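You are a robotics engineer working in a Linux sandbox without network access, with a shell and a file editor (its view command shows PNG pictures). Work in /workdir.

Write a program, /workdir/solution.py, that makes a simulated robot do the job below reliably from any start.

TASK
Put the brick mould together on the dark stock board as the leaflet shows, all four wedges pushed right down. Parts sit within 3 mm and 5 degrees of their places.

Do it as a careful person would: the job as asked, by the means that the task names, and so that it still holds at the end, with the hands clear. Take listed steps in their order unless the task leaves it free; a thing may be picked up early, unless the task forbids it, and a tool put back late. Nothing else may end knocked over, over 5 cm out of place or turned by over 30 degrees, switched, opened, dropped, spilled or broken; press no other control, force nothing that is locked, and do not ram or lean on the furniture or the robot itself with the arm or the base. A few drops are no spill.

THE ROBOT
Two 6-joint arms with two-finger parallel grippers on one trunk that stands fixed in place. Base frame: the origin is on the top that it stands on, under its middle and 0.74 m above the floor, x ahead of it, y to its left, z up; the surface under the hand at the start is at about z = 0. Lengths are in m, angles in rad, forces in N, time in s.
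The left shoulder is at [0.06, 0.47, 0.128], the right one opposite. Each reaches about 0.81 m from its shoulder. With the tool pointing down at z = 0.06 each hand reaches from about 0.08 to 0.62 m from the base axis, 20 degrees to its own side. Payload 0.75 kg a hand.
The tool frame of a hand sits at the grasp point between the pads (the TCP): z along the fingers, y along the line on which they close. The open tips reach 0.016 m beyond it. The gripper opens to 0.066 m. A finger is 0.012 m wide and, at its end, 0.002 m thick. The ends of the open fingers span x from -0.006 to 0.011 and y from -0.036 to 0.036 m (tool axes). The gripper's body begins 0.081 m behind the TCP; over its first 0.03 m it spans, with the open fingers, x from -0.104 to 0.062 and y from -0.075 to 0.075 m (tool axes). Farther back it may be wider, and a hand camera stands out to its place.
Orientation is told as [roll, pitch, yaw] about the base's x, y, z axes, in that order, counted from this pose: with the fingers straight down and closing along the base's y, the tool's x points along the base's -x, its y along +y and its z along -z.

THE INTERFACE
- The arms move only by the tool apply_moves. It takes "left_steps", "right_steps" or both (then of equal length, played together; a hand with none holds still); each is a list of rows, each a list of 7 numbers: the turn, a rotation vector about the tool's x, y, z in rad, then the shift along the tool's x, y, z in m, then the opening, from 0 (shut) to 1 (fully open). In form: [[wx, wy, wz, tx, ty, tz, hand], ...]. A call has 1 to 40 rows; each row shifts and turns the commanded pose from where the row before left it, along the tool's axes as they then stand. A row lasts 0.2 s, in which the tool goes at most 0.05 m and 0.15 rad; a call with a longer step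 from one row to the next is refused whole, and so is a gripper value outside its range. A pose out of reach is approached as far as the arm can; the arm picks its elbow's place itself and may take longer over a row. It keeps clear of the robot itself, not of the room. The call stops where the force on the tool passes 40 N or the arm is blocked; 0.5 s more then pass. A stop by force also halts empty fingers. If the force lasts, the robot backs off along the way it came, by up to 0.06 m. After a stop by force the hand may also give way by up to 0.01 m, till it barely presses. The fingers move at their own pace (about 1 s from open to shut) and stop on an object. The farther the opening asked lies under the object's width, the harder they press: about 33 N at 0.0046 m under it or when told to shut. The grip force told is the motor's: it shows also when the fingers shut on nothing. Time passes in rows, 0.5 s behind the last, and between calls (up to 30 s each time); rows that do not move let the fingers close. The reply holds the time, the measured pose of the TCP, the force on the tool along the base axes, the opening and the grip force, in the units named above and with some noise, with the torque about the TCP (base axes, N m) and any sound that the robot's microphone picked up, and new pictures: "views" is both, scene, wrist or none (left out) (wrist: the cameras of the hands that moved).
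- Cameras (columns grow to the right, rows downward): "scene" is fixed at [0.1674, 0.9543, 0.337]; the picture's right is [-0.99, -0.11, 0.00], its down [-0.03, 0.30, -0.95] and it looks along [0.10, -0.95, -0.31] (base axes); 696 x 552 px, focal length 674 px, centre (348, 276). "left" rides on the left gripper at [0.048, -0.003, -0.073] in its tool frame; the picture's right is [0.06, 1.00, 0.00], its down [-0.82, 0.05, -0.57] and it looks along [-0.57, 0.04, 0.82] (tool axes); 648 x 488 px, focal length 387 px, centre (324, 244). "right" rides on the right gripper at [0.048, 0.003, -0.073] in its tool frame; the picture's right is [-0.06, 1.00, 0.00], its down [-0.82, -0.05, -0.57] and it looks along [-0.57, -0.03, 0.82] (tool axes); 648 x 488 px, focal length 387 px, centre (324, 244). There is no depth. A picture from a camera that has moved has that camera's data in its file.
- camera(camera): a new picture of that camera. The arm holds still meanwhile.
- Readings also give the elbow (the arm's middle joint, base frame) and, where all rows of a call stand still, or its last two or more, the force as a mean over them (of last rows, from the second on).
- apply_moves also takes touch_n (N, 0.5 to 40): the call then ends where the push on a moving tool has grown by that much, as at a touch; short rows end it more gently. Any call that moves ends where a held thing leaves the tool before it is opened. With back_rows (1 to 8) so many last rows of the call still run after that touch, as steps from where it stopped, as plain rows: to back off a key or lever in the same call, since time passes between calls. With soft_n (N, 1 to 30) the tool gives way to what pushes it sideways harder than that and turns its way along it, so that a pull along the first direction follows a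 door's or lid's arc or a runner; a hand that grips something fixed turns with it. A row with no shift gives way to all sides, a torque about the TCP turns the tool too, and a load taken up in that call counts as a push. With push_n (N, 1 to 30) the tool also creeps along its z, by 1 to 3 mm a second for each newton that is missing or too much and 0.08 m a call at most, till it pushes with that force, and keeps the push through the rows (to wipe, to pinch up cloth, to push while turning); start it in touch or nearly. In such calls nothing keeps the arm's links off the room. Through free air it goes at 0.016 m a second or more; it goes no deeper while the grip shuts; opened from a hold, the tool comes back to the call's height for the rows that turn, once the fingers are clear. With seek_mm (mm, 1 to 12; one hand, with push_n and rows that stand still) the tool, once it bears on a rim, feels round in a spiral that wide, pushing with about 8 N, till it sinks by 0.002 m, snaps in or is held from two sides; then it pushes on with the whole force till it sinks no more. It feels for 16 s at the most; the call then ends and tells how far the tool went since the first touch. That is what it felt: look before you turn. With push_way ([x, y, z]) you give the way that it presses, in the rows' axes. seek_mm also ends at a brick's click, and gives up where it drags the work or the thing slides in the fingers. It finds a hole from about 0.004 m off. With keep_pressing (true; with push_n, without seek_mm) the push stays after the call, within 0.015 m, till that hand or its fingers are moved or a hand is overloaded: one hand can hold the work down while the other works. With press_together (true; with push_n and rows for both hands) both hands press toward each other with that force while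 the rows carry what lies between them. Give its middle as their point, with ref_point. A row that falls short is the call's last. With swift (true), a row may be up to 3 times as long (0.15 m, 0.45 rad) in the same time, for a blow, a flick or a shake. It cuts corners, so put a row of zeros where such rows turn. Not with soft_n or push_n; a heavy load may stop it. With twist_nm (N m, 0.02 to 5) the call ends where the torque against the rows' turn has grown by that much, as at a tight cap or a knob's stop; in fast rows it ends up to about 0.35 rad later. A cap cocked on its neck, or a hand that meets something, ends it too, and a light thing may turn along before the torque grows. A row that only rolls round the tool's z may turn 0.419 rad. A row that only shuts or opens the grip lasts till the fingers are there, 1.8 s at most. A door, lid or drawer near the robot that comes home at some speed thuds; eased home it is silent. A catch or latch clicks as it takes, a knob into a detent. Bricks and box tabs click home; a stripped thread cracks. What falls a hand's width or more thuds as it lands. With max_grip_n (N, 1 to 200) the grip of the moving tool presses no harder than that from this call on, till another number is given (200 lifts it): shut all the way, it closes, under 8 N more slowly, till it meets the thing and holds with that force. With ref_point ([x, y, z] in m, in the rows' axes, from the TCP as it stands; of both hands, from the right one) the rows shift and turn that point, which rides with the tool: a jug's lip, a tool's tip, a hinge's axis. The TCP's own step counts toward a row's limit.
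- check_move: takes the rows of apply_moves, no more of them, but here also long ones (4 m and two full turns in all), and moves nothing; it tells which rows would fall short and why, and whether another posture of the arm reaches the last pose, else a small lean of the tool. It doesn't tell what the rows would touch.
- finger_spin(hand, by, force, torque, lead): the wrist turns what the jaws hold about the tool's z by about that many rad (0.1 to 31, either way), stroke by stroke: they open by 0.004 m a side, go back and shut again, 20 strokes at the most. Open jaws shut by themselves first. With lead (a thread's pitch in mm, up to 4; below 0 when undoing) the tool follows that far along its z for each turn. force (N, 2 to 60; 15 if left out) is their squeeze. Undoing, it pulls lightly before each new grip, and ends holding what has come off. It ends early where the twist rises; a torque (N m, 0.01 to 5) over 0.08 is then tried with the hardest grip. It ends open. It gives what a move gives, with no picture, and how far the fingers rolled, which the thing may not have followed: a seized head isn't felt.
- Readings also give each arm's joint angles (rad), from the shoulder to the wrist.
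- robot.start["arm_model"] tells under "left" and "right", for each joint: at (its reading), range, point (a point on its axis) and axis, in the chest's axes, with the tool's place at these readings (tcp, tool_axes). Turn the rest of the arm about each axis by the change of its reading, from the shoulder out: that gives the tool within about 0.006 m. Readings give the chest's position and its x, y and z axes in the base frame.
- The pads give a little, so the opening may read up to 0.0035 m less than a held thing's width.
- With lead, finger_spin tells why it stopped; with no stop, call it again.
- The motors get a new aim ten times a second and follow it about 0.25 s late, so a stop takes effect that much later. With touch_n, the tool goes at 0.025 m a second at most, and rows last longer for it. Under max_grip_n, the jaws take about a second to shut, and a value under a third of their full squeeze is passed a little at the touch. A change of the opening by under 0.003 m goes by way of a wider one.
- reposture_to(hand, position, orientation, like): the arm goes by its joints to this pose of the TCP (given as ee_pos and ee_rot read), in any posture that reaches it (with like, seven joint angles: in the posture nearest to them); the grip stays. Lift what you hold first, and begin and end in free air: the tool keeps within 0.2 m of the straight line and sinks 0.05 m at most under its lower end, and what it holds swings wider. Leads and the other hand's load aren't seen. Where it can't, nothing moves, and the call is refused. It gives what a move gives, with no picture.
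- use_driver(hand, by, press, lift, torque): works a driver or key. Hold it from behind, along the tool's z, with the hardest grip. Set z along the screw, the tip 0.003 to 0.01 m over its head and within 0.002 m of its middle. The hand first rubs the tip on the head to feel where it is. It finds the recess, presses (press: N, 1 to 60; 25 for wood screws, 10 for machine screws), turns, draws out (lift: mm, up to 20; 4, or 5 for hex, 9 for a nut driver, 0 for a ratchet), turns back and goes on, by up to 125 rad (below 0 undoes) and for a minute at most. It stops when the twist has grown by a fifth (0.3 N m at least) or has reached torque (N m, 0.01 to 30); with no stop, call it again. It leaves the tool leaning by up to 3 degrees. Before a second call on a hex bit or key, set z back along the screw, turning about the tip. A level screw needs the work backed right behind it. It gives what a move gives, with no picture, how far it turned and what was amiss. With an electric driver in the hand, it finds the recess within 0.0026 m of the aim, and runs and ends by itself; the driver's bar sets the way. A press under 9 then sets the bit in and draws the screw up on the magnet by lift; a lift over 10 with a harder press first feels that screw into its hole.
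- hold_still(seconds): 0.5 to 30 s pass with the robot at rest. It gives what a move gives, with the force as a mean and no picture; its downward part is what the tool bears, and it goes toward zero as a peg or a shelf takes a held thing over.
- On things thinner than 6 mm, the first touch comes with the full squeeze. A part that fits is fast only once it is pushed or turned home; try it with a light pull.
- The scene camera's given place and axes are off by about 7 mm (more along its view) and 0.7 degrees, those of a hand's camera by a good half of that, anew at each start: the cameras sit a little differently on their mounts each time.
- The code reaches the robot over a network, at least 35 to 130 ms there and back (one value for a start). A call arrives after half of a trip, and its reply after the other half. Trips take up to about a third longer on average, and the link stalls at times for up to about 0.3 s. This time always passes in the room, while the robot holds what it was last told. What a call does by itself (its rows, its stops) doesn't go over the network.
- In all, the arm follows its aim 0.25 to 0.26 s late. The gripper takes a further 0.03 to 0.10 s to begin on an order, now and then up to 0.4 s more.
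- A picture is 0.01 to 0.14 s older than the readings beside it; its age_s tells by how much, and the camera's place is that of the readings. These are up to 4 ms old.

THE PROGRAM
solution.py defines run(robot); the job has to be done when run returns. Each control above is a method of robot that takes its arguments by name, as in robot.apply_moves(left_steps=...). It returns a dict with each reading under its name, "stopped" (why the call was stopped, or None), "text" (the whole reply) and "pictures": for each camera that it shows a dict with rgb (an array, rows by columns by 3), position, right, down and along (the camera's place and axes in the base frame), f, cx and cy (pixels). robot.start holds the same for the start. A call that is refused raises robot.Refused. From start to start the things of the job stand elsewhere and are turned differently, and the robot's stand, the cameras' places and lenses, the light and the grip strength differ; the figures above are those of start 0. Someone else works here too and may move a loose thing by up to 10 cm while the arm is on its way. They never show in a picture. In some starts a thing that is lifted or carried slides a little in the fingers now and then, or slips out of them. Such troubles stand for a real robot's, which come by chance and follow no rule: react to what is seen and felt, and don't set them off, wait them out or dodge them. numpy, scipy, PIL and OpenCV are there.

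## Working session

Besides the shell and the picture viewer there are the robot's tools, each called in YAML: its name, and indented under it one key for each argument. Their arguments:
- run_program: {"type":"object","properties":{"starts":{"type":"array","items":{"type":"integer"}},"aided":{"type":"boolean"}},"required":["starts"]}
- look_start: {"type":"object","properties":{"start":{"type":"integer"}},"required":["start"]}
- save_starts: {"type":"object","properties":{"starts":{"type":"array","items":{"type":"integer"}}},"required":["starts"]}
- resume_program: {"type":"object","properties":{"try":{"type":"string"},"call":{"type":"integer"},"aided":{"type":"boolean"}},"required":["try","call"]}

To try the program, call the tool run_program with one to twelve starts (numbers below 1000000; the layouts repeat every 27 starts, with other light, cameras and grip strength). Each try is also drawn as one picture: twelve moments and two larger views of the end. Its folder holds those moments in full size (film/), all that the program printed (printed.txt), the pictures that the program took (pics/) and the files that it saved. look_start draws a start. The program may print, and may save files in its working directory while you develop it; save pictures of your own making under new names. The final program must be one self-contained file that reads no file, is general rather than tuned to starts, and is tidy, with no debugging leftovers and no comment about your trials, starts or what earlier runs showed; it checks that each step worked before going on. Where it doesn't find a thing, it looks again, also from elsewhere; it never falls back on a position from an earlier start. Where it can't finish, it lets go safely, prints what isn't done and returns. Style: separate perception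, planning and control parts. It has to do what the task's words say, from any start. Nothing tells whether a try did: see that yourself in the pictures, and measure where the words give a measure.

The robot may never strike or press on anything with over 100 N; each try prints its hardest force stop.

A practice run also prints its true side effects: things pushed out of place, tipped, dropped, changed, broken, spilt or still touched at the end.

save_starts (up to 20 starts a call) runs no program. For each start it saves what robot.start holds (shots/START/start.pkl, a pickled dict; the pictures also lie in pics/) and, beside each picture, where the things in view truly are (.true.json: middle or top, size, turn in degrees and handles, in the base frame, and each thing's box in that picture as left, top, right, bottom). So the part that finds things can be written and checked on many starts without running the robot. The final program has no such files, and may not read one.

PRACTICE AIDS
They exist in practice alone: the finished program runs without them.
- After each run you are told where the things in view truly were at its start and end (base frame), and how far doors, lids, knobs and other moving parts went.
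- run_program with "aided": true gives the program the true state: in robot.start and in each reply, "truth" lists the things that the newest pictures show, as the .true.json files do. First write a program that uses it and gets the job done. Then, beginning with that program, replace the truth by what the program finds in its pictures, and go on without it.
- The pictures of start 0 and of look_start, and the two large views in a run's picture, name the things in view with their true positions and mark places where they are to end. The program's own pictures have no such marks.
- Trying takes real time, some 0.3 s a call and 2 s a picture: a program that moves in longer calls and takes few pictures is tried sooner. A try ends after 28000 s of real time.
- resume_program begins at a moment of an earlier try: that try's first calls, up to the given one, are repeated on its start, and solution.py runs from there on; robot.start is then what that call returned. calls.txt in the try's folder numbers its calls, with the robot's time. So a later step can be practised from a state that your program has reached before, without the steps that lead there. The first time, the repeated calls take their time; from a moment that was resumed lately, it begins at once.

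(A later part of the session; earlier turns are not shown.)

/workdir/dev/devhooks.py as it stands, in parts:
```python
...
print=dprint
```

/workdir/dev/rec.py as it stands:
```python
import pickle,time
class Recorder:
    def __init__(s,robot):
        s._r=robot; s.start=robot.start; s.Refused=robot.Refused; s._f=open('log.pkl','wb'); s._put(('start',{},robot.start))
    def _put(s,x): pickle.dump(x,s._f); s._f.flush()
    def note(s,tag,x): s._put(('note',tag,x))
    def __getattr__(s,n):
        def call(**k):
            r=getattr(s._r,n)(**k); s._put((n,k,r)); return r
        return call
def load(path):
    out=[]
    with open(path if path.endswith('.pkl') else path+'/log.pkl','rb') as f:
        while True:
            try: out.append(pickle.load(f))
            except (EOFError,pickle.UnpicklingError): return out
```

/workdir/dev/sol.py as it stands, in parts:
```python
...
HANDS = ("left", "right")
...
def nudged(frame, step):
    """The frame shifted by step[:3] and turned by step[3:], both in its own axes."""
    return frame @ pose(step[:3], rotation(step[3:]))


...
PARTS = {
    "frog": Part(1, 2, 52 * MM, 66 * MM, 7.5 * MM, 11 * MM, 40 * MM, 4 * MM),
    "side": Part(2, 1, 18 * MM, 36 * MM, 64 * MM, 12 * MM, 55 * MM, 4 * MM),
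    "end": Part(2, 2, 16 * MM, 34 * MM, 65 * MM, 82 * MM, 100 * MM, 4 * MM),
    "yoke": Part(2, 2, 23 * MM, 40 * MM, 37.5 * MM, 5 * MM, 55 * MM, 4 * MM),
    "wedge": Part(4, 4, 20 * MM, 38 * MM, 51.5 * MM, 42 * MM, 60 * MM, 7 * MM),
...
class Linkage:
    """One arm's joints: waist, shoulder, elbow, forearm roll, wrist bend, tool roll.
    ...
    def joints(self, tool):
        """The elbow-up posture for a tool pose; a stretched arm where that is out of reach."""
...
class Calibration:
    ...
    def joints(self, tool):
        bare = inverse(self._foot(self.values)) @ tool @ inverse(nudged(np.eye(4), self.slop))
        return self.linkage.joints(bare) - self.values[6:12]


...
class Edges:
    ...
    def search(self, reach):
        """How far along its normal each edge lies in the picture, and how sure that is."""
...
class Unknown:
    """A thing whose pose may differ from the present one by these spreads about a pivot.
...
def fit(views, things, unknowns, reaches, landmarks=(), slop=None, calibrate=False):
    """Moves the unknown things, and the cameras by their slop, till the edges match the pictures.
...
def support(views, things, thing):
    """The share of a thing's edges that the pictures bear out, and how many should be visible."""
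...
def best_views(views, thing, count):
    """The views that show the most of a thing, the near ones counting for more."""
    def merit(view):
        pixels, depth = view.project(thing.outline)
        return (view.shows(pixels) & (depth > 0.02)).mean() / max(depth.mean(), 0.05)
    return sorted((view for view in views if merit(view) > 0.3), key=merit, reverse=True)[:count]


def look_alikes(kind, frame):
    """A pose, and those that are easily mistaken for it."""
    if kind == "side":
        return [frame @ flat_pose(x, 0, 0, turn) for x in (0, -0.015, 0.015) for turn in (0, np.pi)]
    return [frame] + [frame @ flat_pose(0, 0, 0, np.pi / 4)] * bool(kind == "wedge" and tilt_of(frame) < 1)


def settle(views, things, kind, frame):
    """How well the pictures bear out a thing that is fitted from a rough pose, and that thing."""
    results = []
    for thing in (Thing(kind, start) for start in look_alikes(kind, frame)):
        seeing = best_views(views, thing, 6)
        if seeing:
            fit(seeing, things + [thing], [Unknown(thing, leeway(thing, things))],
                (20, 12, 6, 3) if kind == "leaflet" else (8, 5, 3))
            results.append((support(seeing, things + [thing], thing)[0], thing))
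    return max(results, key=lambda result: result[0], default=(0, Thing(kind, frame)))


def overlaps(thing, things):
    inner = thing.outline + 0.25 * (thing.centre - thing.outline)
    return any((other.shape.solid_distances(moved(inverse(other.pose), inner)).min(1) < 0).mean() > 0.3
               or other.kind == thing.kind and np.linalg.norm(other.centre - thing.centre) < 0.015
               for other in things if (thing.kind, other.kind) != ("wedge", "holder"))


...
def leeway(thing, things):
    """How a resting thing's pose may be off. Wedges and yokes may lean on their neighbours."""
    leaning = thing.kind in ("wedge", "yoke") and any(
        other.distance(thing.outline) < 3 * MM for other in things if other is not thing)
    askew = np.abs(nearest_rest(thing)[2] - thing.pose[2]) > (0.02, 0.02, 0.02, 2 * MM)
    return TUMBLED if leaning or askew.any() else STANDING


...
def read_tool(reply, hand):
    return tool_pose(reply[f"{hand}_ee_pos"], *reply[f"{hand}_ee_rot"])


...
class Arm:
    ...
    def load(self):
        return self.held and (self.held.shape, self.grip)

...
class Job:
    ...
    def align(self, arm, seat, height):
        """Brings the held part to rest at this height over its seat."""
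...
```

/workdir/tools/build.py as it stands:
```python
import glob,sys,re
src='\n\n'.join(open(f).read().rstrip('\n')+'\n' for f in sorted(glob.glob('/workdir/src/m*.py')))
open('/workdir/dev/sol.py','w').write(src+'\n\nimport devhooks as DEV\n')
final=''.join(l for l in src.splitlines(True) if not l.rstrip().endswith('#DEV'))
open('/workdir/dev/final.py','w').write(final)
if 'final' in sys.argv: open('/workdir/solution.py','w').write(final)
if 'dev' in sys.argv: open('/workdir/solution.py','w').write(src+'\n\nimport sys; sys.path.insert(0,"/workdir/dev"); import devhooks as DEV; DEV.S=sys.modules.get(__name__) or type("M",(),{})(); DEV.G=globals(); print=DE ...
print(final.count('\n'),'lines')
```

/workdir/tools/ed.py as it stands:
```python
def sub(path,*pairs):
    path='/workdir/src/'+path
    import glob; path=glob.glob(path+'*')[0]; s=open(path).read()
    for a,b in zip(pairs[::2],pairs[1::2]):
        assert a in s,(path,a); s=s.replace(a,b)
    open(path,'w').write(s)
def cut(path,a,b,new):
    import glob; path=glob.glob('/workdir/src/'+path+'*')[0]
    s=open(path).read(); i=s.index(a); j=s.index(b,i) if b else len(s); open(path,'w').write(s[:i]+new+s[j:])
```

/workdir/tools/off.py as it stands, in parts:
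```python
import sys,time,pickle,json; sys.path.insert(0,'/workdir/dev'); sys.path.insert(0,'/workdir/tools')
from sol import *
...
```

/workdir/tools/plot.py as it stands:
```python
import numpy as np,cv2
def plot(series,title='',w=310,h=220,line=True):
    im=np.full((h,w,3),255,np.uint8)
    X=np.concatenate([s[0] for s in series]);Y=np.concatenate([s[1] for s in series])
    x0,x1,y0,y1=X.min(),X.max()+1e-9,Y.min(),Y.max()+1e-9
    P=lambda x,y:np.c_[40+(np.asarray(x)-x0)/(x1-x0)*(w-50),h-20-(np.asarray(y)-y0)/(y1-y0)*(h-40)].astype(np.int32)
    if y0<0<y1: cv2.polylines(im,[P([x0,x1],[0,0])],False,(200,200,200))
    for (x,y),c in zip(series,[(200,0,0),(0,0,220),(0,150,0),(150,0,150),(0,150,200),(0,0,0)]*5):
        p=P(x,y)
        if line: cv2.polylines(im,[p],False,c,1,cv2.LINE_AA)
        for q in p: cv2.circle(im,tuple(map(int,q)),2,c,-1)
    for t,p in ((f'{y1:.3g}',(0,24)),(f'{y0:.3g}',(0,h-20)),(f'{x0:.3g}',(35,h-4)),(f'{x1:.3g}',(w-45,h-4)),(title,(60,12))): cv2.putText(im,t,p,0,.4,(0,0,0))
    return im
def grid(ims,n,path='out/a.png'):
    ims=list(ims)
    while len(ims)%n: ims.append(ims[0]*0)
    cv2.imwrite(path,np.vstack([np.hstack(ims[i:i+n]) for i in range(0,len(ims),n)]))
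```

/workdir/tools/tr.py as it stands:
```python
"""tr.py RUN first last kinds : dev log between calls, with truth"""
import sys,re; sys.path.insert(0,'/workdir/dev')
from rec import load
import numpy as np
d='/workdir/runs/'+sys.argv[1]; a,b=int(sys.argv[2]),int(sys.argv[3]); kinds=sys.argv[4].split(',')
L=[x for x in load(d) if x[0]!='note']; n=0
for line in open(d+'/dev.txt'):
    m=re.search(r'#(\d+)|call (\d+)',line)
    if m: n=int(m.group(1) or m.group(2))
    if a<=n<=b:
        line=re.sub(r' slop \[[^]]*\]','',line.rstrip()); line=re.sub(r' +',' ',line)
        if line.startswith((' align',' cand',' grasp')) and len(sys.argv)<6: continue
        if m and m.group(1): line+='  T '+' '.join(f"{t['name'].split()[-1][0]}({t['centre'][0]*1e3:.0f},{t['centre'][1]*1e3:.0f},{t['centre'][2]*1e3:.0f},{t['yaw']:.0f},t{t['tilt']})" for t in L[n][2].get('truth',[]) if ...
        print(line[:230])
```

View /workdir/out/a.png

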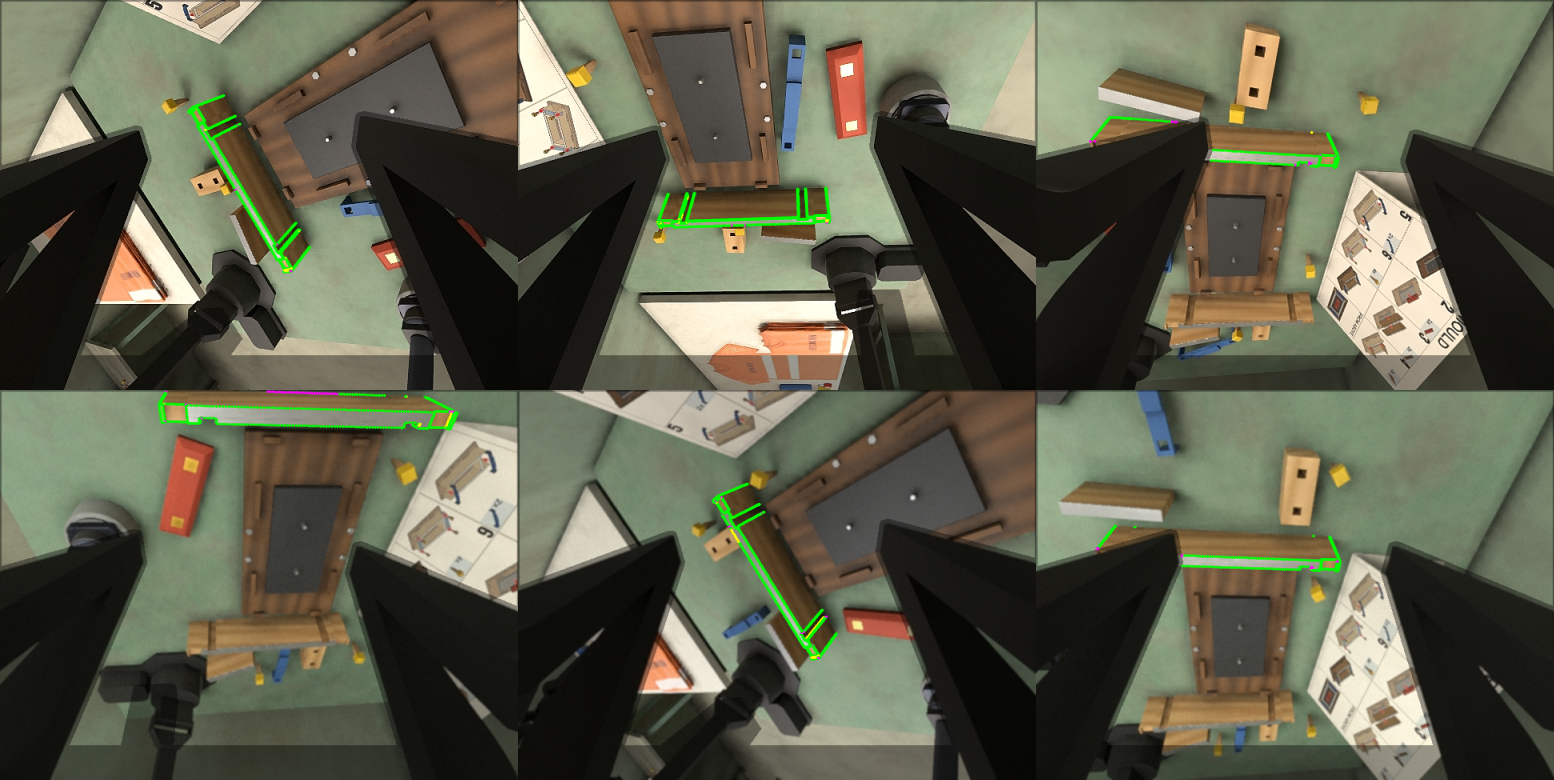

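```bash
cd /workdir; export OMP_NUM_THREADS=1 OPENBLAS_NUM_THREADS=1; python3 - <<'E'
import sys; sys.path.insert(0,'/workdir/tools')
from ed import *
cut('m3d','''    results = []
    for thing in (Thing(kind, start)''','''def overlaps(''','''    seeing, results = best_views(views, Thing(kind, frame), 6), []
    for thing in (Thing(kind, start) for start in look_alikes(kind, frame) if seeing):
        fit(seeing, things + [thing], [Unknown(thing, leeway(thing, things))],
            (20, 12, 6, 3) if kind == "leaflet" else (8, 5, 3))
        results.append((support(seeing, things + [thing], thing)[0], thing))
    return max(results, key=lambda result: result[0], default=(0, Thing(kind, frame)))


''')
E
python3 tools/build.py dev; cat > tools/t_views.py <<'E'
import sys,glob,pickle; sys.path.insert(0,'/workdir/tools')
from off import *
import devhooks as DEV
for f in sorted(glob.glob('/workdir/out/sv/*.pkl')):
    job,views=pickle.load(open(f,'rb')); sc=job.scene; out=[]
    for k,v in enumerate(views):
        v.rgb=v.rgb.astype(np.float32)
        r=np.array([support([v],sc.things,t) for t in sc.movables+[sc.board]]); s=r[:,0]@r[:,1]/r[:,1].sum()
        if s<.65: out.append(f'{k}:{s:.2f}({r[:,1].sum():.0f})')
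    print(f[-15:-4],out)
E
python3 tools/t_views.py
```

```text
1903 lines
019_start27 []
019_start29 []
019_start35 []
019_start37 []
019_start41 []
019_start43 []
019_start47 []
019_start48 []
020_start42 []
020_start43 ['10:0.65(55)']
020_start44 []
020_start46 []
020_start53 []
020_start56 []
020_start64 []
020_start75 []
021_start30 []
021_start32 []
021_start34 []
021_start38 []
021_start46 []
021_start56 []
021_start74 []
021_start75 []
```

run_program:
  starts: [30,75]
  aided: true

```text
start 30: the program ran to its end; ended at 1012 s after 380 calls; force stops 0; side effects: none; picture: runs/022_start30/film.png
truly, at the start (base frame, m): frog block middle [0.154, 0.092, 0.01], turned 99.0 degrees; mould side middle [0.336, 0.288, 0.041], turned 3.0 degrees; mould end middle [0.304, 0.373, 0.041], turned -75.0 degrees; steel yoke middle [0.286, 0.452, 0.022], turned -98.0 degrees; wedge middle [0.61, 0.457, 0.031], turned -46.0 degrees; wedge middle [0.533, 0.355, 0.031], turned -68.0 degrees; mould side middle [0.284, -0.159, 0.041], turned -178.0 degrees; mould end middle [0.218, -0.203, 0.041], turned -96.0 degrees; steel yoke middle [0.173, -0.327, 0.022], turned 47.0 degrees; wedge middle [0.494, -0.132, 0.031], turned -144.0 degrees; wedge middle [0.615, -0.161, 0.031], turned 64.0 degrees; wedge holder middle [0.46, -0.255, 0.024], turned -90.0 degrees; wedge holder middle [0.46, 0.395, 0.024], turned -90.0 degrees; leaflet middle [0.706, 0.182, 0.133], turned -89.0 degrees
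truly, at the end (base frame, m): frog block middle [0.38, 0.07, 0.042], turned 90.0 degrees; mould side middle [0.444, 0.069, 0.061], turned -90.0 degrees; mould end middle [0.379, 0.193, 0.061], turned -90.0 degrees; steel yoke middle [0.38, 0.228, 0.089], turned -90.0 degrees; wedge middle [0.459, 0.227, 0.092], turned -90.0 degrees; wedge middle [0.301, 0.228, 0.092], turned -90.0 degrees; mould side middle [0.316, 0.07, 0.061], turned 90.0 degrees; mould end middle [0.381, -0.053, 0.061], turned -90.0 degrees; steel yoke middle [0.379, -0.088, 0.089], turned 90.0 degrees; wedge middle [0.3, -0.088, 0.092], turned -90.0 degrees; wedge holder middle [0.46, 0.395, 0.024], turned -90.0 degrees; wedge holder middle [0.46, -0.255, 0.024], turned -90.0 degrees
Setback: stopped in row 8 (left hand): the held thing left the tool; the commanded pose is now the measured one [202]
Done: the mould is together. [380]

start 75: the program ran to its end; ended at 476 s after 139 calls; force stops 5, the hardest at 40 N; side effects: mould side0 is still touched; picture: runs/022_start75/film.png
truly, at the start (base frame, m): frog block middle [0.119, -0.143, 0.01], turned -143.0 degrees; mould side middle [0.366, 0.094, 0.041], turned 3.0 degrees; mould end middle [0.207, 0.166, 0.041], turned -97.0 degrees; steel yoke middle [0.235, 0.336, 0.022], turned -157.0 degrees; wedge middle [0.325, 0.164, 0.031], turned 113.0 degrees; wedge middle [0.353, 0.256, 0.031], turned -121.0 degrees; mould side middle [0.354, -0.358, 0.041], turned -179.0 degrees; mould end middle [0.216, -0.433, 0.041], turned -119.0 degrees; steel yoke middle [0.315, -0.621, 0.022], turned 67.0 degrees; wedge middle [0.532, -0.403, 0.031], turned -102.0 degrees; wedge middle [0.545, -0.447, 0.031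], turned -52.0 degrees; wedge holder middle [0.46, -0.455, 0.024], turned -90.0 degrees; wedge holder middle [0.46, 0.195, 0.024], turned -90.0 degrees; leaflet middle [0.678, -0.174, 0.133], turned -86.0 degrees
truly, at the end (base frame, m): frog block middle [0.38, -0.13, 0.042], turned -90.0 degrees; mould side middle [0.338, -0.078, 0.074], turned 91.0 degrees; mould end middle [0.207, 0.166, 0.041], turned -97.0 degrees; steel yoke middle [0.235, 0.336, 0.022], turned -157.0 degrees; wedge middle [0.325, 0.164, 0.031], turned 113.0 degrees; wedge middle [0.353, 0.256, 0.031], turned -121.0 degrees; mould side middle [0.443, -0.131, 0.061], turned -90.0 degrees; mould end middle [0.216, -0.433, 0.041], turned -119.0 degrees; steel yoke middle [0.315, -0.621, 0.022], turned 67.0 degrees; wedge middle [0.532, -0.403, 0.031], turned -102.0 degrees; wedge middle [0.545, -0.447, 0.031], turned -52.0 degrees; wedge holder middle [0.46, 0.195, 0.024], turned -90.0 degrees; leaflet middle [0.678, -0.174, 0.133], turned -86.0 degrees; wedge holder middle [0.46, -0.455, 0.024], turned -90.0 degrees
Setback: the side cannot be put in as it is held [114]
Setback: stopped in row 4 (left hand): the force on the tool passed its limit at 40 N (the readings are from after the stop); the commanded pose is now the measured one [117]
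Setback: stopped in row 6 (left hand): the force on the tool passed its limit at 40 N (the readings are from after the stop); the commanded pose is now the measured one [119]
Setback: stopped in row 4 (left hand): the force on the tool passed its limit at 40 N (the readings are from after the stop); the commanded pose is now the measured one [121]
Setback: stopped in row 4 (left hand): the force on the tool passed its limit at 40 N (the readings are from after the stop); the commanded pose is now the measured one [123]
Setback: stopped in row 4 (left hand): the force on the tool passed its limit at 40 N (the readings are from after the stop); the commanded pose is now the measured one [125]
Setback: no clear way was found [126]
Setback: no clear way was found [127]
Setback: no clear way was found [128]
Setback: no clear way was found [129]
Setback: no clear way was found [130]
Setback: no clear way was found [131]
Setback: no clear way was found [132]
Setback: no clear way was found [133]
Setback: no clear way was found [134]
Setback: no clear way was found [135]
Setback: no clear way was found [136]
Not done, still to be put in: side, end, end, yoke, yoke, wedge, wedge, wedge, wedge [139]
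```

```bash
cd /workdir; export OMP_NUM_THREADS=1 OPENBLAS_NUM_THREADS=1; python3 tools/tr.py 022_start75 50 127 side x | sed -e 's/grip \[[^]]*\]//' | cut -c1-170 | grep -v align; echo; python3 tools/tr.py 022_start30 190 225 yoke,end x | sed -e 's/grip \[[^]]*\]//' | cut -c1-200 | grep -v align
```

```text
 placed #57 0.97/0.90 moved [-1.5 0.5 0. 0.8 -1.9 0.6]  T s(366,94,41,3,t0) s(443,-131,61,-90,t0)
side left from [0.36 0.098 0.041] to [0.51 0.32 0. ] lean 0 cost 5.9 t 179 call 57 cpu 56
 sight #60 0.99 moved [ 0.4 2.5 -0. -0. -0. 0. ]  T s(366,94,41,3,t0) s(443,-131,61,-90,t0)
 sight #62 0.98 moved [ 0.6 0.2 -0.1 -0. 0.1 -1.6]  T s(366,94,41,3,t0) s(443,-131,61,-90,t0)
 grasp miss [-0.6 0.6 0.5 1.9 4.5 2.4]
 held #68 0.93 moved [-1.4 -0.3 -0.6 -0.9 17.9 -5.5]   T s(366,97,142,4,t0) s(443,-131,61,-90,t0)
 held #70 0.93 moved [ 2.4 0.4 1. 2.7 -31.7 1.9]   T s(443,-131,61,-90,t0)
 sight #78 0.98 moved [ 1.8 1.4 0. -0. -0. 0.1]  T s(443,-131,61,-90,t0)
side left from [0.512 0.319 0.041] to ('side', 1) lean 30 cost 4.9 t 236 call 78 cpu 62
 sight #80 0.97 moved [-1. -0.4 -0. 0. -0. 2.4]  T s(443,-131,61,-90,t0)
 sight #82 0.99 moved [-0. 0. 0. -0. 0. 1.2]  T s(443,-131,61,-90,t0)
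 grasp miss [-1.3 0.5 0.9 -5.8 -0.9 0.3]
 held #88 0.92 moved [-0.8 -0. -0.2 -1.8 12.1 -0.5]   T s(443,-131,61,-90,t0)
 lookout [-0.114 -0.149 1.849 0.644 1.521 -1.742]
 held #91 0.91/0.72 moved [ 1.2 -0.9 -0.7 -2.6 -24.5 1.7]   T s(316,-131,120,91,t1) s(443,-131,61,-90,t0)
 held #93 0.89/0.59 moved [0.2 0.1 0.8 1. 7.6 1.2]   T s(316,-132,84,90,t1) s(443,-131,61,-90,t0)
 lower 5 at 5.4 miss 1.1 [ 1.6 -1.6 2.8]
 lower -4 at 3.9 miss 1.0 [-0.2 7.4 11.2]
 wiggled at 4.2 miss 1.9 [ 2.2 -3.2 -4.3]
 held #102 0.91/0.86 moved [ 2.8 -0.9 -1.9 -4.1 -38.2 -1.9]   T s(316,-129,153,90,t2) s(443,-131,61,-90,t0)
 held #104 0.90/0.73 moved [-1.4 0.2 0.8 2.2 9.1 0.4]   T s(318,-130,113,90,t2) s(443,-131,61,-90,t0)
 held #106 0.88/0.64 moved [ 1.8 -0.4 0.5 -10.2 -33.5 -1.2]   T s(317,-131,61,90,t1) s(443,-131,61,-90,t0)
 lower 5 at 10.7 miss 0.5 [ 9.3 -18.9 -1.9]
 wiggled at 10.8 miss 1.3 [ 2.8 -3.7 -5.8]
 held #114 0.96/0.81 moved [-0.2 0.3 -1.6 15.2 -7.3 3.6]   T s(315,-132,137,90,t2) s(443,-131,61,-90,t0)
Setback: the side cannot be put in as it is held
 STOP 117 stopped in row 4 (left hand): the force on the tool passed its limit at 40 N (the readings are from after the stop); the commanded pose is now the measured one
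Setback: stopped in row 4 (left hand): the force on the tool passed its limit at 40 N (the readings are from after the stop); the commanded pose is now the measured one
 STOP 119 stopped in row 6 (left hand): the force on the tool passed its limit at 40 N (the readings are from after the stop); the commanded pose is now the measured one
Setback: stopped in row 6 (left hand): the force on the tool passed its limit at 40 N (the readings are from after the stop); the commanded pose is now the measured one
 STOP 121 stopped in row 4 (left hand): the force on the tool passed its limit at 40 N (the readings are from after the stop); the commanded pose is now the measured one
Setback: stopped in row 4 (left hand): the force on the tool passed its limit at 40 N (the readings are from after the stop); the commanded pose is now the measured one
 STOP 123 stopped in row 4 (left hand): the force on the tool passed its limit at 40 N (the readings are from after the stop); the commanded pose is now the measured one
Setback: stopped in row 4 (left hand): the force on the tool passed its limit at 40 N (the readings are from after the stop); the commanded pose is now the measured one
 STOP 125 stopped in row 4 (left hand): the force on the tool passed its limit at 40 N (the readings are from after the stop); the commanded pose is now the measured one
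Setback: stopped in row 4 (left hand): the force on the tool passed its limit at 40 N (the readings are from after the stop); the commanded pose is now the measured one
Setback: no clear way was found
Setback: no clear way was found
Setback: no clear way was found
Setback: no clear way was found
Setback: no clear way was found
Setback: no clear way was found
Setback: no clear way was found
Setback: no clear way was found
Setback: no clear way was found
Setback: no clear way was found
Setback: no clear way was found
Not done, still to be put in: side, end, end, yoke, yoke, wedge, wedge, wedge, wedge

 placed #192 0.86/0.92 moved [ 0.6 -0.4 0.8 2.5 3.4 -2.7]  T e(379,193,61,-90,t0) y(286,452,22,-98,t0) e(381,-53,61,-90,t0)
yoke left from [0.286 0.457 0.021] to ('yoke', 0) lean 0 cost 1.1 t 504 call 192 cpu 95
 sight #195 0.98 moved [ 1.3 -2.2 -0. 0. -0.1 2.1]  T e(379,193,61,-90,t0) y(286,452,22,-98,t0) e(381,-53,61,-90,t0)
 sight #197 0.98 moved [ 0.4 -0.1 0. 0. -0.2 0.1]  T e(379,193,61,-90,t0) y(286,452,22,-98,t0) e(381,-53,61,-90,t0)
 grasp miss [-0.3 -0.2 0.4 -1.7 3.4 -3.2]
 STOP 202 stopped in row 8 (left hand): the held thing left the tool; the commanded pose is now the measured one
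Setback: stopped in row 8 (left hand): the held thing left the tool; the commanded pose is now the measured one
survey 564 call 213 cpu 111 {} leaflet [array([0.71 , 0.182])] board [0.38 0.071]
 holder(0.460,0.396,0.024) holder(0.461,-0.254,0.024) yoke(0.174,-0.326,0.021) wedge(0.533,0.356,0.031) wedge(0.550,-0.319,0.031) wedge(0.610,0.459,0.031) wedge(0.615,-0.160,0.031) yoke(0.285,0.454,0.
yoke left from [0.285 0.454 0.021] to ('yoke', 0) lean 10 cost 1.3 t 564 call 213 cpu 115
 sight #215 0.98 moved [ 0.7 0.1 -0. -0. -0.1 -0.4]  T e(379,193,61,-90,t0) y(284,452,22,-99,t0) e(381,-53,61,-90,t0)
 sight #217 0.98 moved [ 0.8 0. -0. -0. -0.2 -0. ]  T e(379,193,61,-90,t0) y(284,452,22,-99,t0) e(381,-53,61,-90,t0)
 grasp miss [-0.2 0.2 -0.8 0.4 -0.2 1.3]
 held #223 0.96 moved [ 1.1 0.3 0.2 6. -5. 2.8]   T e(379,193,61,-90,t0) y(285,452,123,-99,t0) e(381,-53,61,-90,t0)
 lookout [ 0.815 0.547 0.914 0.446 1.196 -0.819]
```

View /workdir/runs/022_start75/film.png

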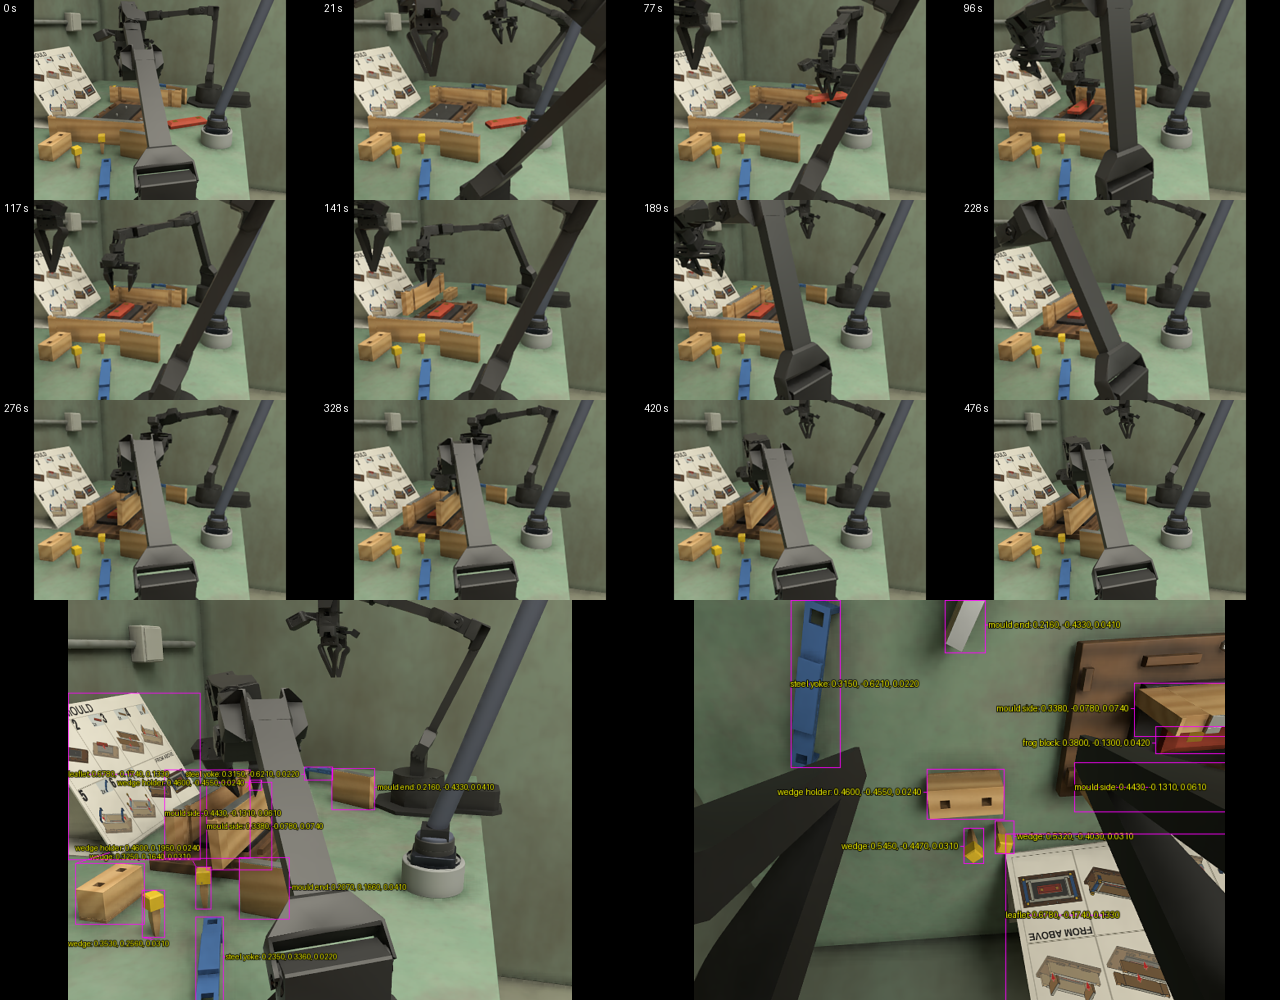

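```bash
cd /workdir; export OMP_NUM_THREADS=1 OPENBLAS_NUM_THREADS=1; python3 - <<'E'
import sys; sys.path.insert(0,'/workdir/tools')
from off import *
L=load('/workdir/runs/022_start75'); st=L[0][2]
lk=Linkage(st['arm_model']['left'],np.array(st['chest position'])); aim=read_tool(st,'left')
print(lk.upper,lk.fore,lk.hand,lk.shoulder)
for n,(name,k,r) in enumerate(L[1:],1):
    for row in k.get('left_steps',[]): aim=nudged(aim,np.r_[row[3:6],row[:3]])
    if 88<=n<=126 and 'left_steps' in k:
        q=np.array(r['left_joint angles']); print(n,len(k['left_steps']),'q',lk.joints(read_tool(r,'left')),'cmd-q',((lk.joints(aim)-lk.joints(read_tool(r,'left')))*1e3).round(0),'z',round(r['left_ee_pos'][2],3),'F',r['left_ft_force'],'S' if r['stopped'] else '')
    if r['stopped']: aim=read_tool(r,'left')
print(L[117][2]['text'])
E
```

```text
0.3058289391146626 0.30004817946456536 0.19972385936587544 [0.06  0.47  0.128]
88 1 q [-0.128  0.365  1.44  -0.495  1.015 -2.052] cmd-q [-10. -35. -26.  28.   2. -21.] z 0.174 F [0.8, 0.3, -7.9] 
89 31 q [-1.103  0.929  0.587 -0.254  1.094 -2.628] cmd-q [-3. 13. -9. -2. -1. -2.] z 0.161 F [-0.8, 3.0, -1.4] 
91 1 q [-1.104  0.934  0.586 -0.253  1.094 -2.629] cmd-q [-2.  8. -8. -3. -1. -1.] z 0.158 F [0.0, 1.5, -1.5] 
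92 4 q [-1.1    0.974  0.62  -0.271  1.054 -2.599] cmd-q [ 1.  0.  2. -2. -8.  1.] z 0.123 F [-6.2, 10.0, -4.9] 
93 1 q [-1.1    0.975  0.62  -0.271  1.054 -2.599] cmd-q [ 1. -0.  3. -2. -9.  1.] z 0.123 F [-6.0, 9.9, -4.8] 
94 22 q [-1.093  0.975  0.632 -0.281  1.033 -2.585] cmd-q [ -4. -36.  22.  -5. -18.   0.] z 0.12 F [0.1, 0.1, -5.8] 
95 22 q [-1.101  0.941  0.675 -0.289  1.012 -2.585] cmd-q [  2. -14.   2.  -3.  -8.   2.] z 0.128 F [-0.3, 0.8, -3.7] 
96 22 q [-1.092  0.958  0.67  -0.293  1.018 -2.578] cmd-q [ -3. -18.  -1.   1.  -9.  -2.] z 0.118 F [-3.2, 6.4, -5.8] 
97 22 q [-1.095  0.958  0.671 -0.29   1.011 -2.582] cmd-q [ -2. -17.  -6.  -0.  -2.   0.] z 0.118 F [-0.3, 0.4, -4.6] 
98 5 q [-1.094  0.962  0.707 -0.297  0.974 -2.566] cmd-q [-4.  8.  2. -2. -9. -1.] z 0.105 F [1.6, -1.6, 2.8] 
99 4 q [-1.092  0.96   0.717 -0.304  0.965 -2.56 ] cmd-q [ -8.  17.   9.   1. -20.   4.] z 0.104 F [-0.2, 7.4, 11.2] 
100 20 q [-1.094  0.957  0.722 -0.297  0.958 -2.565] cmd-q [ -6. -28.   2.  -6. -11.   2.] z 0.104 F [2.2, -3.2, -4.3] 
101 9 q [-1.097  0.955  0.438 -0.259  1.23  -2.649] cmd-q [ -2.  28. -54.  -1.  25.  -3.] z 0.191 F [-8.6, 16.1, -8.7] 
102 1 q [-1.097  0.96   0.427 -0.259  1.237 -2.648] cmd-q [ -2.  23. -44.  -1.  19.  -4.] z 0.191 F [-8.8, 16.1, -9.0] 
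103 5 q [-1.1    1.025  0.413 -0.247  1.242 -2.64 ] cmd-q [ -4.  -5.  13.   4. -17.   1.] z 0.153 F [-6.3, 12.2, -5.9] 
104 1 q [-1.1    1.028  0.413 -0.244  1.238 -2.641] cmd-q [ -4.  -7.  14.   0. -13.   2.] z 0.152 F [-1.6, 3.0, -1.8] 
105 3 q [-1.101  1.029  0.578 -0.256  1.091 -2.615] cmd-q [ -3. -85.   6.  -8.  -7.   8.] z 0.1 F [16.8, -30.5, -1.4] 
106 1 q [-1.101  1.028  0.58  -0.258  1.09  -2.611] cmd-q [ -3. -84.   4.  -6.  -6.   4.] z 0.1 F [15.5, -28.4, -4.5] 
107 22 q [-1.112  1.006  0.529 -0.226  1.141 -2.632] cmd-q [  2. -33.   1.  -6. -11.   3.] z 0.129 F [-1.2, 4.6, -8.0] 
108 22 q [-1.105  1.008  0.536 -0.231  1.127 -2.627] cmd-q [ -3. -28.  -3.  -3.  -2.  -2.] z 0.126 F [6.3, -12.7, -1.0] 
109 22 q [-1.111  1.022  0.538 -0.231  1.133 -2.633] cmd-q [ -0. -36.  -6.  -2.  -2.   1.] z 0.116 F [5.1, -12.0, -3.6] 
110 22 q [-1.107  1.018  0.521 -0.226  1.14  -2.635] cmd-q [ -2. -36.   7.  -6.  -8.   4.] z 0.124 F [7.7, -14.4, -1.2] 
111 7 q [-1.11   1.005  0.588 -0.231  1.085 -2.62 ] cmd-q [ -3. -46.   4. -10.  -8.   6.] z 0.111 F [9.3, -18.9, -1.9] 
112 20 q [-1.108  1.003  0.594 -0.24   1.078 -2.613] cmd-q [ -5. -45. -11.  -0.  -6.  -7.] z 0.111 F [2.8, -3.7, -5.8] 
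113 6 q [-1.11   1.021  0.348 -0.223  1.288 -2.656] cmd-q [ -2.  -4.   9.  -4. -11.  -2.] z 0.176 F [-7.1, 16.1, -7.4] 
114 1 q [-1.11   1.024  0.341 -0.223  1.292 -2.657] cmd-q [ -2.  -7.  16.  -5. -14.  -1.] z 0.176 F [-8.3, 17.4, -8.1] 
115 3 q [-1.11   1.033  0.312 -0.223  1.31  -2.661] cmd-q [ -3. -15.  32.  -4. -26.   4.] z 0.18 F [-7.3, 17.0, -8.4] 
117 31 q [-1.096  1.036  0.4   -0.22   1.299 -2.667] cmd-q [ 866. -470.  860. -201. -325.  507.] z 0.145 F [-3.5, 7.5, -4.4] S
118 3 q [-1.096  1.039  0.361 -0.221  1.312 -2.669] cmd-q [  2.  -7.  24.  -1. -16.   6.] z 0.157 F [-8.7, 17.0, -8.5] 
119 31 q [-1.054  1.017  0.415 -0.222  1.357 -2.673] cmd-q [ 824. -444.  847. -192. -370.  510.] z 0.148 F [-3.0, 4.3, -4.1] S
120 3 q [-1.056  1.022  0.334 -0.221  1.404 -2.68 ] cmd-q [ 5.  5.  4.  2.  3. -5.] z 0.171 F [-9.2, 15.6, -8.2] 
121 29 q [-1.047  1.015  0.434 -0.216  1.385 -2.684] cmd-q [ 818. -435.  801. -199. -390.  518.] z 0.14 F [-2.8, 5.7, -5.4] S
122 3 q [-1.048  1.03   0.32  -0.213  1.452 -2.695] cmd-q [ 3. -4. 28.  1. -9. -2.] z 0.168 F [-9.9, 14.9, -8.4] 
123 28 q [-1.038  1.036  0.393 -0.21   1.447 -2.704] cmd-q [ 809. -462.  857. -205. -460.  540.] z 0.138 F [-7.2, 11.0, -7.5] S
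124 3 q [-1.038  1.033  0.376 -0.21   1.448 -2.703] cmd-q [ 2. -0.  1. -2. -3.  3.] z 0.146 F [-4.2, 9.2, -5.8] 
125 29 q [-1.018  1.035  0.416 -0.22   1.461 -2.686] cmd-q [ 788. -458.  832. -195. -466.  521.] z 0.13 F [-7.1, 12.1, -6.9] S
126 3 q [-1.018  1.035  0.403 -0.219  1.462 -2.685] cmd-q [ 2. -4. 12. -3. -4.  2.] z 0.135 F [-6.7, 11.9, -5.4] 
t: 357.6
left_ee_pos: [0.3148, -0.1173, 0.1451]
left_ee_rot: [0.016, 0.461, 1.59]
left_ft_force: [-3.5, 7.5, -4.4]
left_moment: [0.2, 0.03, 0.01]
left_finger_gap: 0.0175
left_grip_force: 33.1
left_joint angles: [1.096, 0.841, 0.0, 0.595, 0.22, 1.299, 2.665]
left_elbow: [0.1799, 0.236, 0.2839]
right_ee_pos: [0.2699, -0.4684, 0.3199]
right_ee_rot: [0.002, -0.005, 0.002]
right_ft_force: [-1.9, 0.2, -2.3]
right_moment: [-0.06, -0.19, -0.02]
right_finger_gap: 0.0655
right_grip_force: 0.0
right_joint angles: [0.007, -0.445, 0.0, 1.693, 0.002, 1.89, 0.003]
right_elbow: [-0.0161, -0.4709, 0.424]
left joints allow a turn about the tool's z of: [5.585, -0.349]
chest position: [0.0, 0.0001, 0.128]
chest axes: [[1.0, 0.0, 0.0], [0.0, 1.0, 0.0], [0.0, 0.0, 1.0]]
stops so far: 1, the hardest at 40 N
stopped in row 4 (left hand): the force on the tool passed its limit at 40 N (the readings are from after the stop); the commanded pose is now the measured one
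```

```bash
cd /workdir; export OMP_NUM_THREADS=1 OPENBLAS_NUM_THREADS=1; cat > tools/cache_moves.py <<'E'
import sys,glob; sys.path.insert(0,'/workdir/tools')
from off import *
out=[]
for d in sorted(glob.glob('/workdir/runs/019_*')+glob.glob('/workdir/runs/02*')):
    try: L=load(d)
    except Exception: continue
    if not L: continue
    st=L[0][2]
    for h in HANDS:
        lk=Linkage(st['arm_model'][h],np.array(st['chest position'])); aim=read_tool(st,h); q0=lk.joints(aim)
        for n,(name,k,r) in enumerate(L[1:],1):
            if name!='apply_moves': continue
            q=lk.joints(read_tool(r,h))
            if h+'_steps' in k:
                cmds=[lk.joints(aim)]
                for row in k[h+'_steps']: aim=nudged(aim,np.r_[row[3:6],row[:3]]); cmds.append(lk.joints(aim))
                out.append(dict(run=d.split('/')[-1],h=h,n=n,q0=q0,q=q,cmds=np.array(cmds),gap=r[h+'_finger_gap'],grip=r[h+'_grip_force'],F=np.array(r[h+'_ft_force']),z=r[h+'_ee_pos'][2],stopped=bool(r['stopped'])))
                if r['stopped']: aim=read_tool(r,h)
            q0=q
pickle.dump(out,open('/workdir/out/moves.pkl','wb')); print(len(out))
E
python3 tools/cache_moves.py; cat > tools/t_load.py <<'E'
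import sys,glob; sys.path.insert(0,'/workdir/tools')
from off import *
M=pickle.load(open('/workdir/out/moves.pkl','rb'))
def kind(m):
    if m['grip']<10: return 'none'
    return min(PARTS,key=lambda k:abs(PARTS[k].width-.0005-m['gap']))
for j in (1,2,4,0,3):
  print('joint',j)
  for kd in ['none']+list(PARTS):
    X=[];y=[]
    for m in M:
        c=m['cmds']
        if m['stopped'] or kind(m)!=kd or len(c)<5 or len(c)==23 or len(c)==21 or m['z']<.125: continue
        d=np.diff(c[:,j])[-4:]; w=np.sign(m['q'][j]-m['q0'][j])
        if abs(m['q'][j]-m['q0'][j])<.03 or (d*w<-1e-4).any() or abs(d.sum())<.004: continue
        q=m['q']; up,fo=np.sin(q[1]),np.sin(q[1]+q[2])
        s={1:0.018*up+0.0125*fo,2:0.008*fo}.get(j,0)
        X.append((s,w)); y.append(c[-1,j]-q[j])
    X=np.array(X);y=np.array(y)*1e3
    txt=''
    for w in (-1,1):
        for lo,hi in ((-1,.008),(.008,.016),(.016,.022),(.022,.026),(.026,1)) if j==1 else ((-1,1),):
            k=(X[:,1]==w)&(X[:,0]>=lo)&(X[:,0]<hi)
            txt+=f" {np.median(y[k]):5.0f}±{y[k].std():<2.0f}({k.sum():3d})" if k.sum()>1 else ' '*14
        txt+=' |'
    print(f'{kd:6}',txt)
E
python3 tools/t_load.py
```

```text
9016
joint 1
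none       -6±7 (453)   -15±7 (259)   -22±6 (139)   -31±6 ( 87)               |                  15±6 (273)    10±7 (173)     8±5 ( 55)     0±9 ( 16) |Traceback (most recent call last):
  File "/workdir/tools/t_load.py", line 23, in <module>
    k=(X[:,1]==w)&(X[:,0]>=lo)&(X[:,0]<hi)
       ~^^^^^
IndexError: too many indices for array: array is 1-dimensional, but 2 were indexed
```

```bash
cd /workdir; export OMP_NUM_THREADS=1 OPENBLAS_NUM_THREADS=1; sed -i 's/X=np.array(X);y/X=np.array(X).reshape(-1,2);y/; s/if abs(m\[.q.\]\[j\]-m\[.q0.\]\[j\])<.03/if abs(m["q"][j]-m["q0"][j])<.02/; s/len(c)<5 or/len(c)<4 or/; s/or m\[.z.\]<.125/or m["z"]<.11/' tools/t_load.py; python3 tools/t_load.py
```

```text
joint 1
none       -6±7 (454)   -15±7 (261)   -22±6 (151)   -32±6 ( 94)               |    15±5 (  7)    15±6 (346)    10±7 (200)     8±5 ( 62)     1±9 ( 17) |
frog                    -24±5 (  9)   -29±3 ( 14)   -35±6 (  2)               |                                                                       |
side                    -24±7 ( 28)   -33±7 ( 27)   -38±8 (  9)   -59±8 (  3) |                                 6±4 (  5)     1±7 ( 32)    -0±7 ( 31) |
end        -9±5 ( 10)   -13±8 ( 55)   -24±7 ( 45)   -31±2 (  6)               |                   8±3 ( 10)    10±4 ( 72)    11±8 ( 26)               |
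yoke      -11±7 (  6)   -21±7 ( 27)   -31±6 ( 20)   -48±5 (  8)               |                  11±1 (  4)     7±6 ( 33)     4±7 ( 19)               |
wedge                   -16±5 ( 28)   -23±7 ( 40)   -33±6 ( 43)               |                  11±4 ( 14)    14±3 ( 25)     8±8 ( 13)     5±1 (  2) |
joint 2
none      -12±8 (885) |     2±6 (905) |
frog      -12±5 ( 26) |               |
side      -12±12(127) |     6±7 ( 75) |
end       -14±6 (170) |     8±5 (348) |
yoke      -15±6 ( 90) |     5±5 (110) |
wedge     -11±8 (103) |     7±6 (310) |
joint 4
none       -2±5 (709) |     6±5 (954) |
frog                  |     5±4 ( 26) |
side       -7±6 ( 97) |     5±7 (104) |
end        -5±5 (355) |     6±5 (163) |
yoke       -4±5 (116) |     7±6 ( 74) |
wedge      -5±6 (303) |     6±6 (100) |
joint 0
none        2±18(739) |    -0±19(721) |
frog                  |               |
side       -2±3 ( 29) |     1±3 ( 43) |
end        -3±3 ( 48) |     1±3 ( 44) |
yoke       -2±4 ( 21) |     1±3 ( 26) |
wedge      -2±4 ( 39) |     2±4 ( 38) |
joint 3
none       -4±13(237) |     4±13(258) |
frog        8±5 (  4) |    -5±5 (  2) |
side       -2±9 ( 50) |    -1±11( 35) |
end        -0±10( 56) |     4±7 ( 51) |
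yoke       -1±8 ( 14) |    -4±10( 22) |
wedge      -3±11( 42) |    -1±9 ( 44) |
```

```bash
cd /workdir; export OMP_NUM_THREADS=1 OPENBLAS_NUM_THREADS=1; cat > tools/t_load2.py <<'E'
import sys,glob,re; sys.path.insert(0,'/workdir/tools')
from off import *
M=pickle.load(open('/workdir/out/moves.pkl','rb')); I={(m['run'],m['n']):m for m in M if m['grip']>10}
rows=[]
for d in sorted(glob.glob('/workdir/runs/019_*')+glob.glob('/workdir/runs/02*')):
    run=d.split('/')[-1]
    for blk in re.split(r'\n(?=(?:frog|side|end|yoke|wedge) (?:left|right) from)',open(d+'/dev.txt').read())[1:]:
        kind=blk.split()[0]; m=re.search(r'held #(\d+)[^\n]*\n((?:   align[^\n]*\n)+)',blk)
        if not m or "to ('" not in blk.split('\n')[0] or (run,int(m.group(1))) not in I: continue
        q=I[run,int(m.group(1))]['q']; al=np.array([[float(x) for x in re.findall(r'miss (\S+) dz (\S+)',l)[0]] for l in m.group(2).strip().split('\n')])
        rows.append((kind,0.018*np.sin(q[1])+0.0125*np.sin(q[1]+q[2]),q[2],run[1:3]+'/'+run[9:],len(al),al[-1,0],np.abs(al[:,1]).max(),blk.count('wiggled'),re.search(r'cost (\S+)',blk).group(1)))
for kind in ('side','yoke','frog'):
    R=sorted([r for r in rows if r[0]==kind],key=lambda r:-r[1])
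    for r in R[:26 if kind=='side' else 6]: print(kind,f'{r[1]*1e3:.1f} elbow {r[2]:.2f}',*r[3:])
E
python3 tools/t_load2.py
```

```text
side 27.8 elbow 0.57 20/43 4 2.4 6.0 0 2.7
side 27.8 elbow 0.60 19/48 4 3.3 13.7 0 3.9
side 27.6 elbow 0.59 19/43 4 1.3 2.5 0 2.7
side 27.4 elbow 0.62 22/75 4 0.8 7.7 2 4.9
side 27.4 elbow 0.64 20/75 4 3.7 8.0 1 2.4
side 27.1 elbow 0.64 19/27 3 0.9 3.4 0 2.2
side 27.1 elbow 0.67 21/75 3 0.8 5.2 1 4.9
side 26.9 elbow 0.67 19/47 4 2.4 2.1 0 2.4
side 26.7 elbow 0.69 20/42 1 0.5 2.6 0 1.8
side 26.7 elbow 0.70 19/35 2 0.5 2.1 0 3.6
side 26.7 elbow 0.68 20/44 4 1.9 1.1 0 1.8
side 26.6 elbow 0.69 20/53 4 1.6 1.7 0 1.8
side 26.6 elbow 0.72 19/41 4 2.3 8.3 0 1.6
side 26.6 elbow 0.72 21/74 4 2.4 6.2 0 2.7
side 26.4 elbow 0.74 21/46 3 0.9 4.0 0 1.8
side 26.4 elbow 0.76 21/30 2 0.7 2.9 0 2.1
side 26.3 elbow 0.76 19/29 2 0.8 3.9 0 1.6
side 26.3 elbow 0.73 21/32 4 1.5 6.1 0 1.6
side 26.2 elbow 0.78 22/30 1 0.6 1.7 3 2.0
side 26.2 elbow 0.73 21/56 4 3.1 3.9 0 1.5
side 26.1 elbow 0.73 20/56 3 0.6 6.0 0 1.2
side 26.1 elbow 0.75 21/30 3 0.8 2.4 0 1.7
side 26.1 elbow 0.75 20/64 1 0.4 2.0 0 1.3
side 26.0 elbow 0.76 22/30 4 1.5 3.0 0 1.7
side 26.0 elbow 0.78 20/42 4 1.6 4.3 0 1.2
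side 25.9 elbow 0.83 20/64 3 0.5 3.0 0 2.3
yoke 25.6 elbow 0.79 19/43 2 0.9 1.9 0 1.6
yoke 25.3 elbow 0.82 19/48 4 0.6 4.3 0 1.3
yoke 25.2 elbow 0.83 20/75 4 1.8 3.2 0 1.5
yoke 25.0 elbow 0.90 21/34 2 0.7 0.3 0 1.7
yoke 24.6 elbow 0.95 20/43 1 0.5 2.6 1 2.0
yoke 24.2 elbow 0.99 20/75 2 0.3 1.0 0 2.8
frog 26.9 elbow 0.76 19/35 3 0.3 3.2 0 1.1
frog 26.8 elbow 0.77 19/27 4 0.4 6.2 0 0.9
frog 25.8 elbow 0.92 20/42 4 1.0 5.7 0 1.1
frog 25.7 elbow 0.92 20/44 4 0.5 1.8 0 1.2
frog 25.6 elbow 0.95 20/53 2 0.3 1.3 0 1.0
frog 25.5 elbow 0.96 20/46 3 0.6 2.0 0 0.9
```

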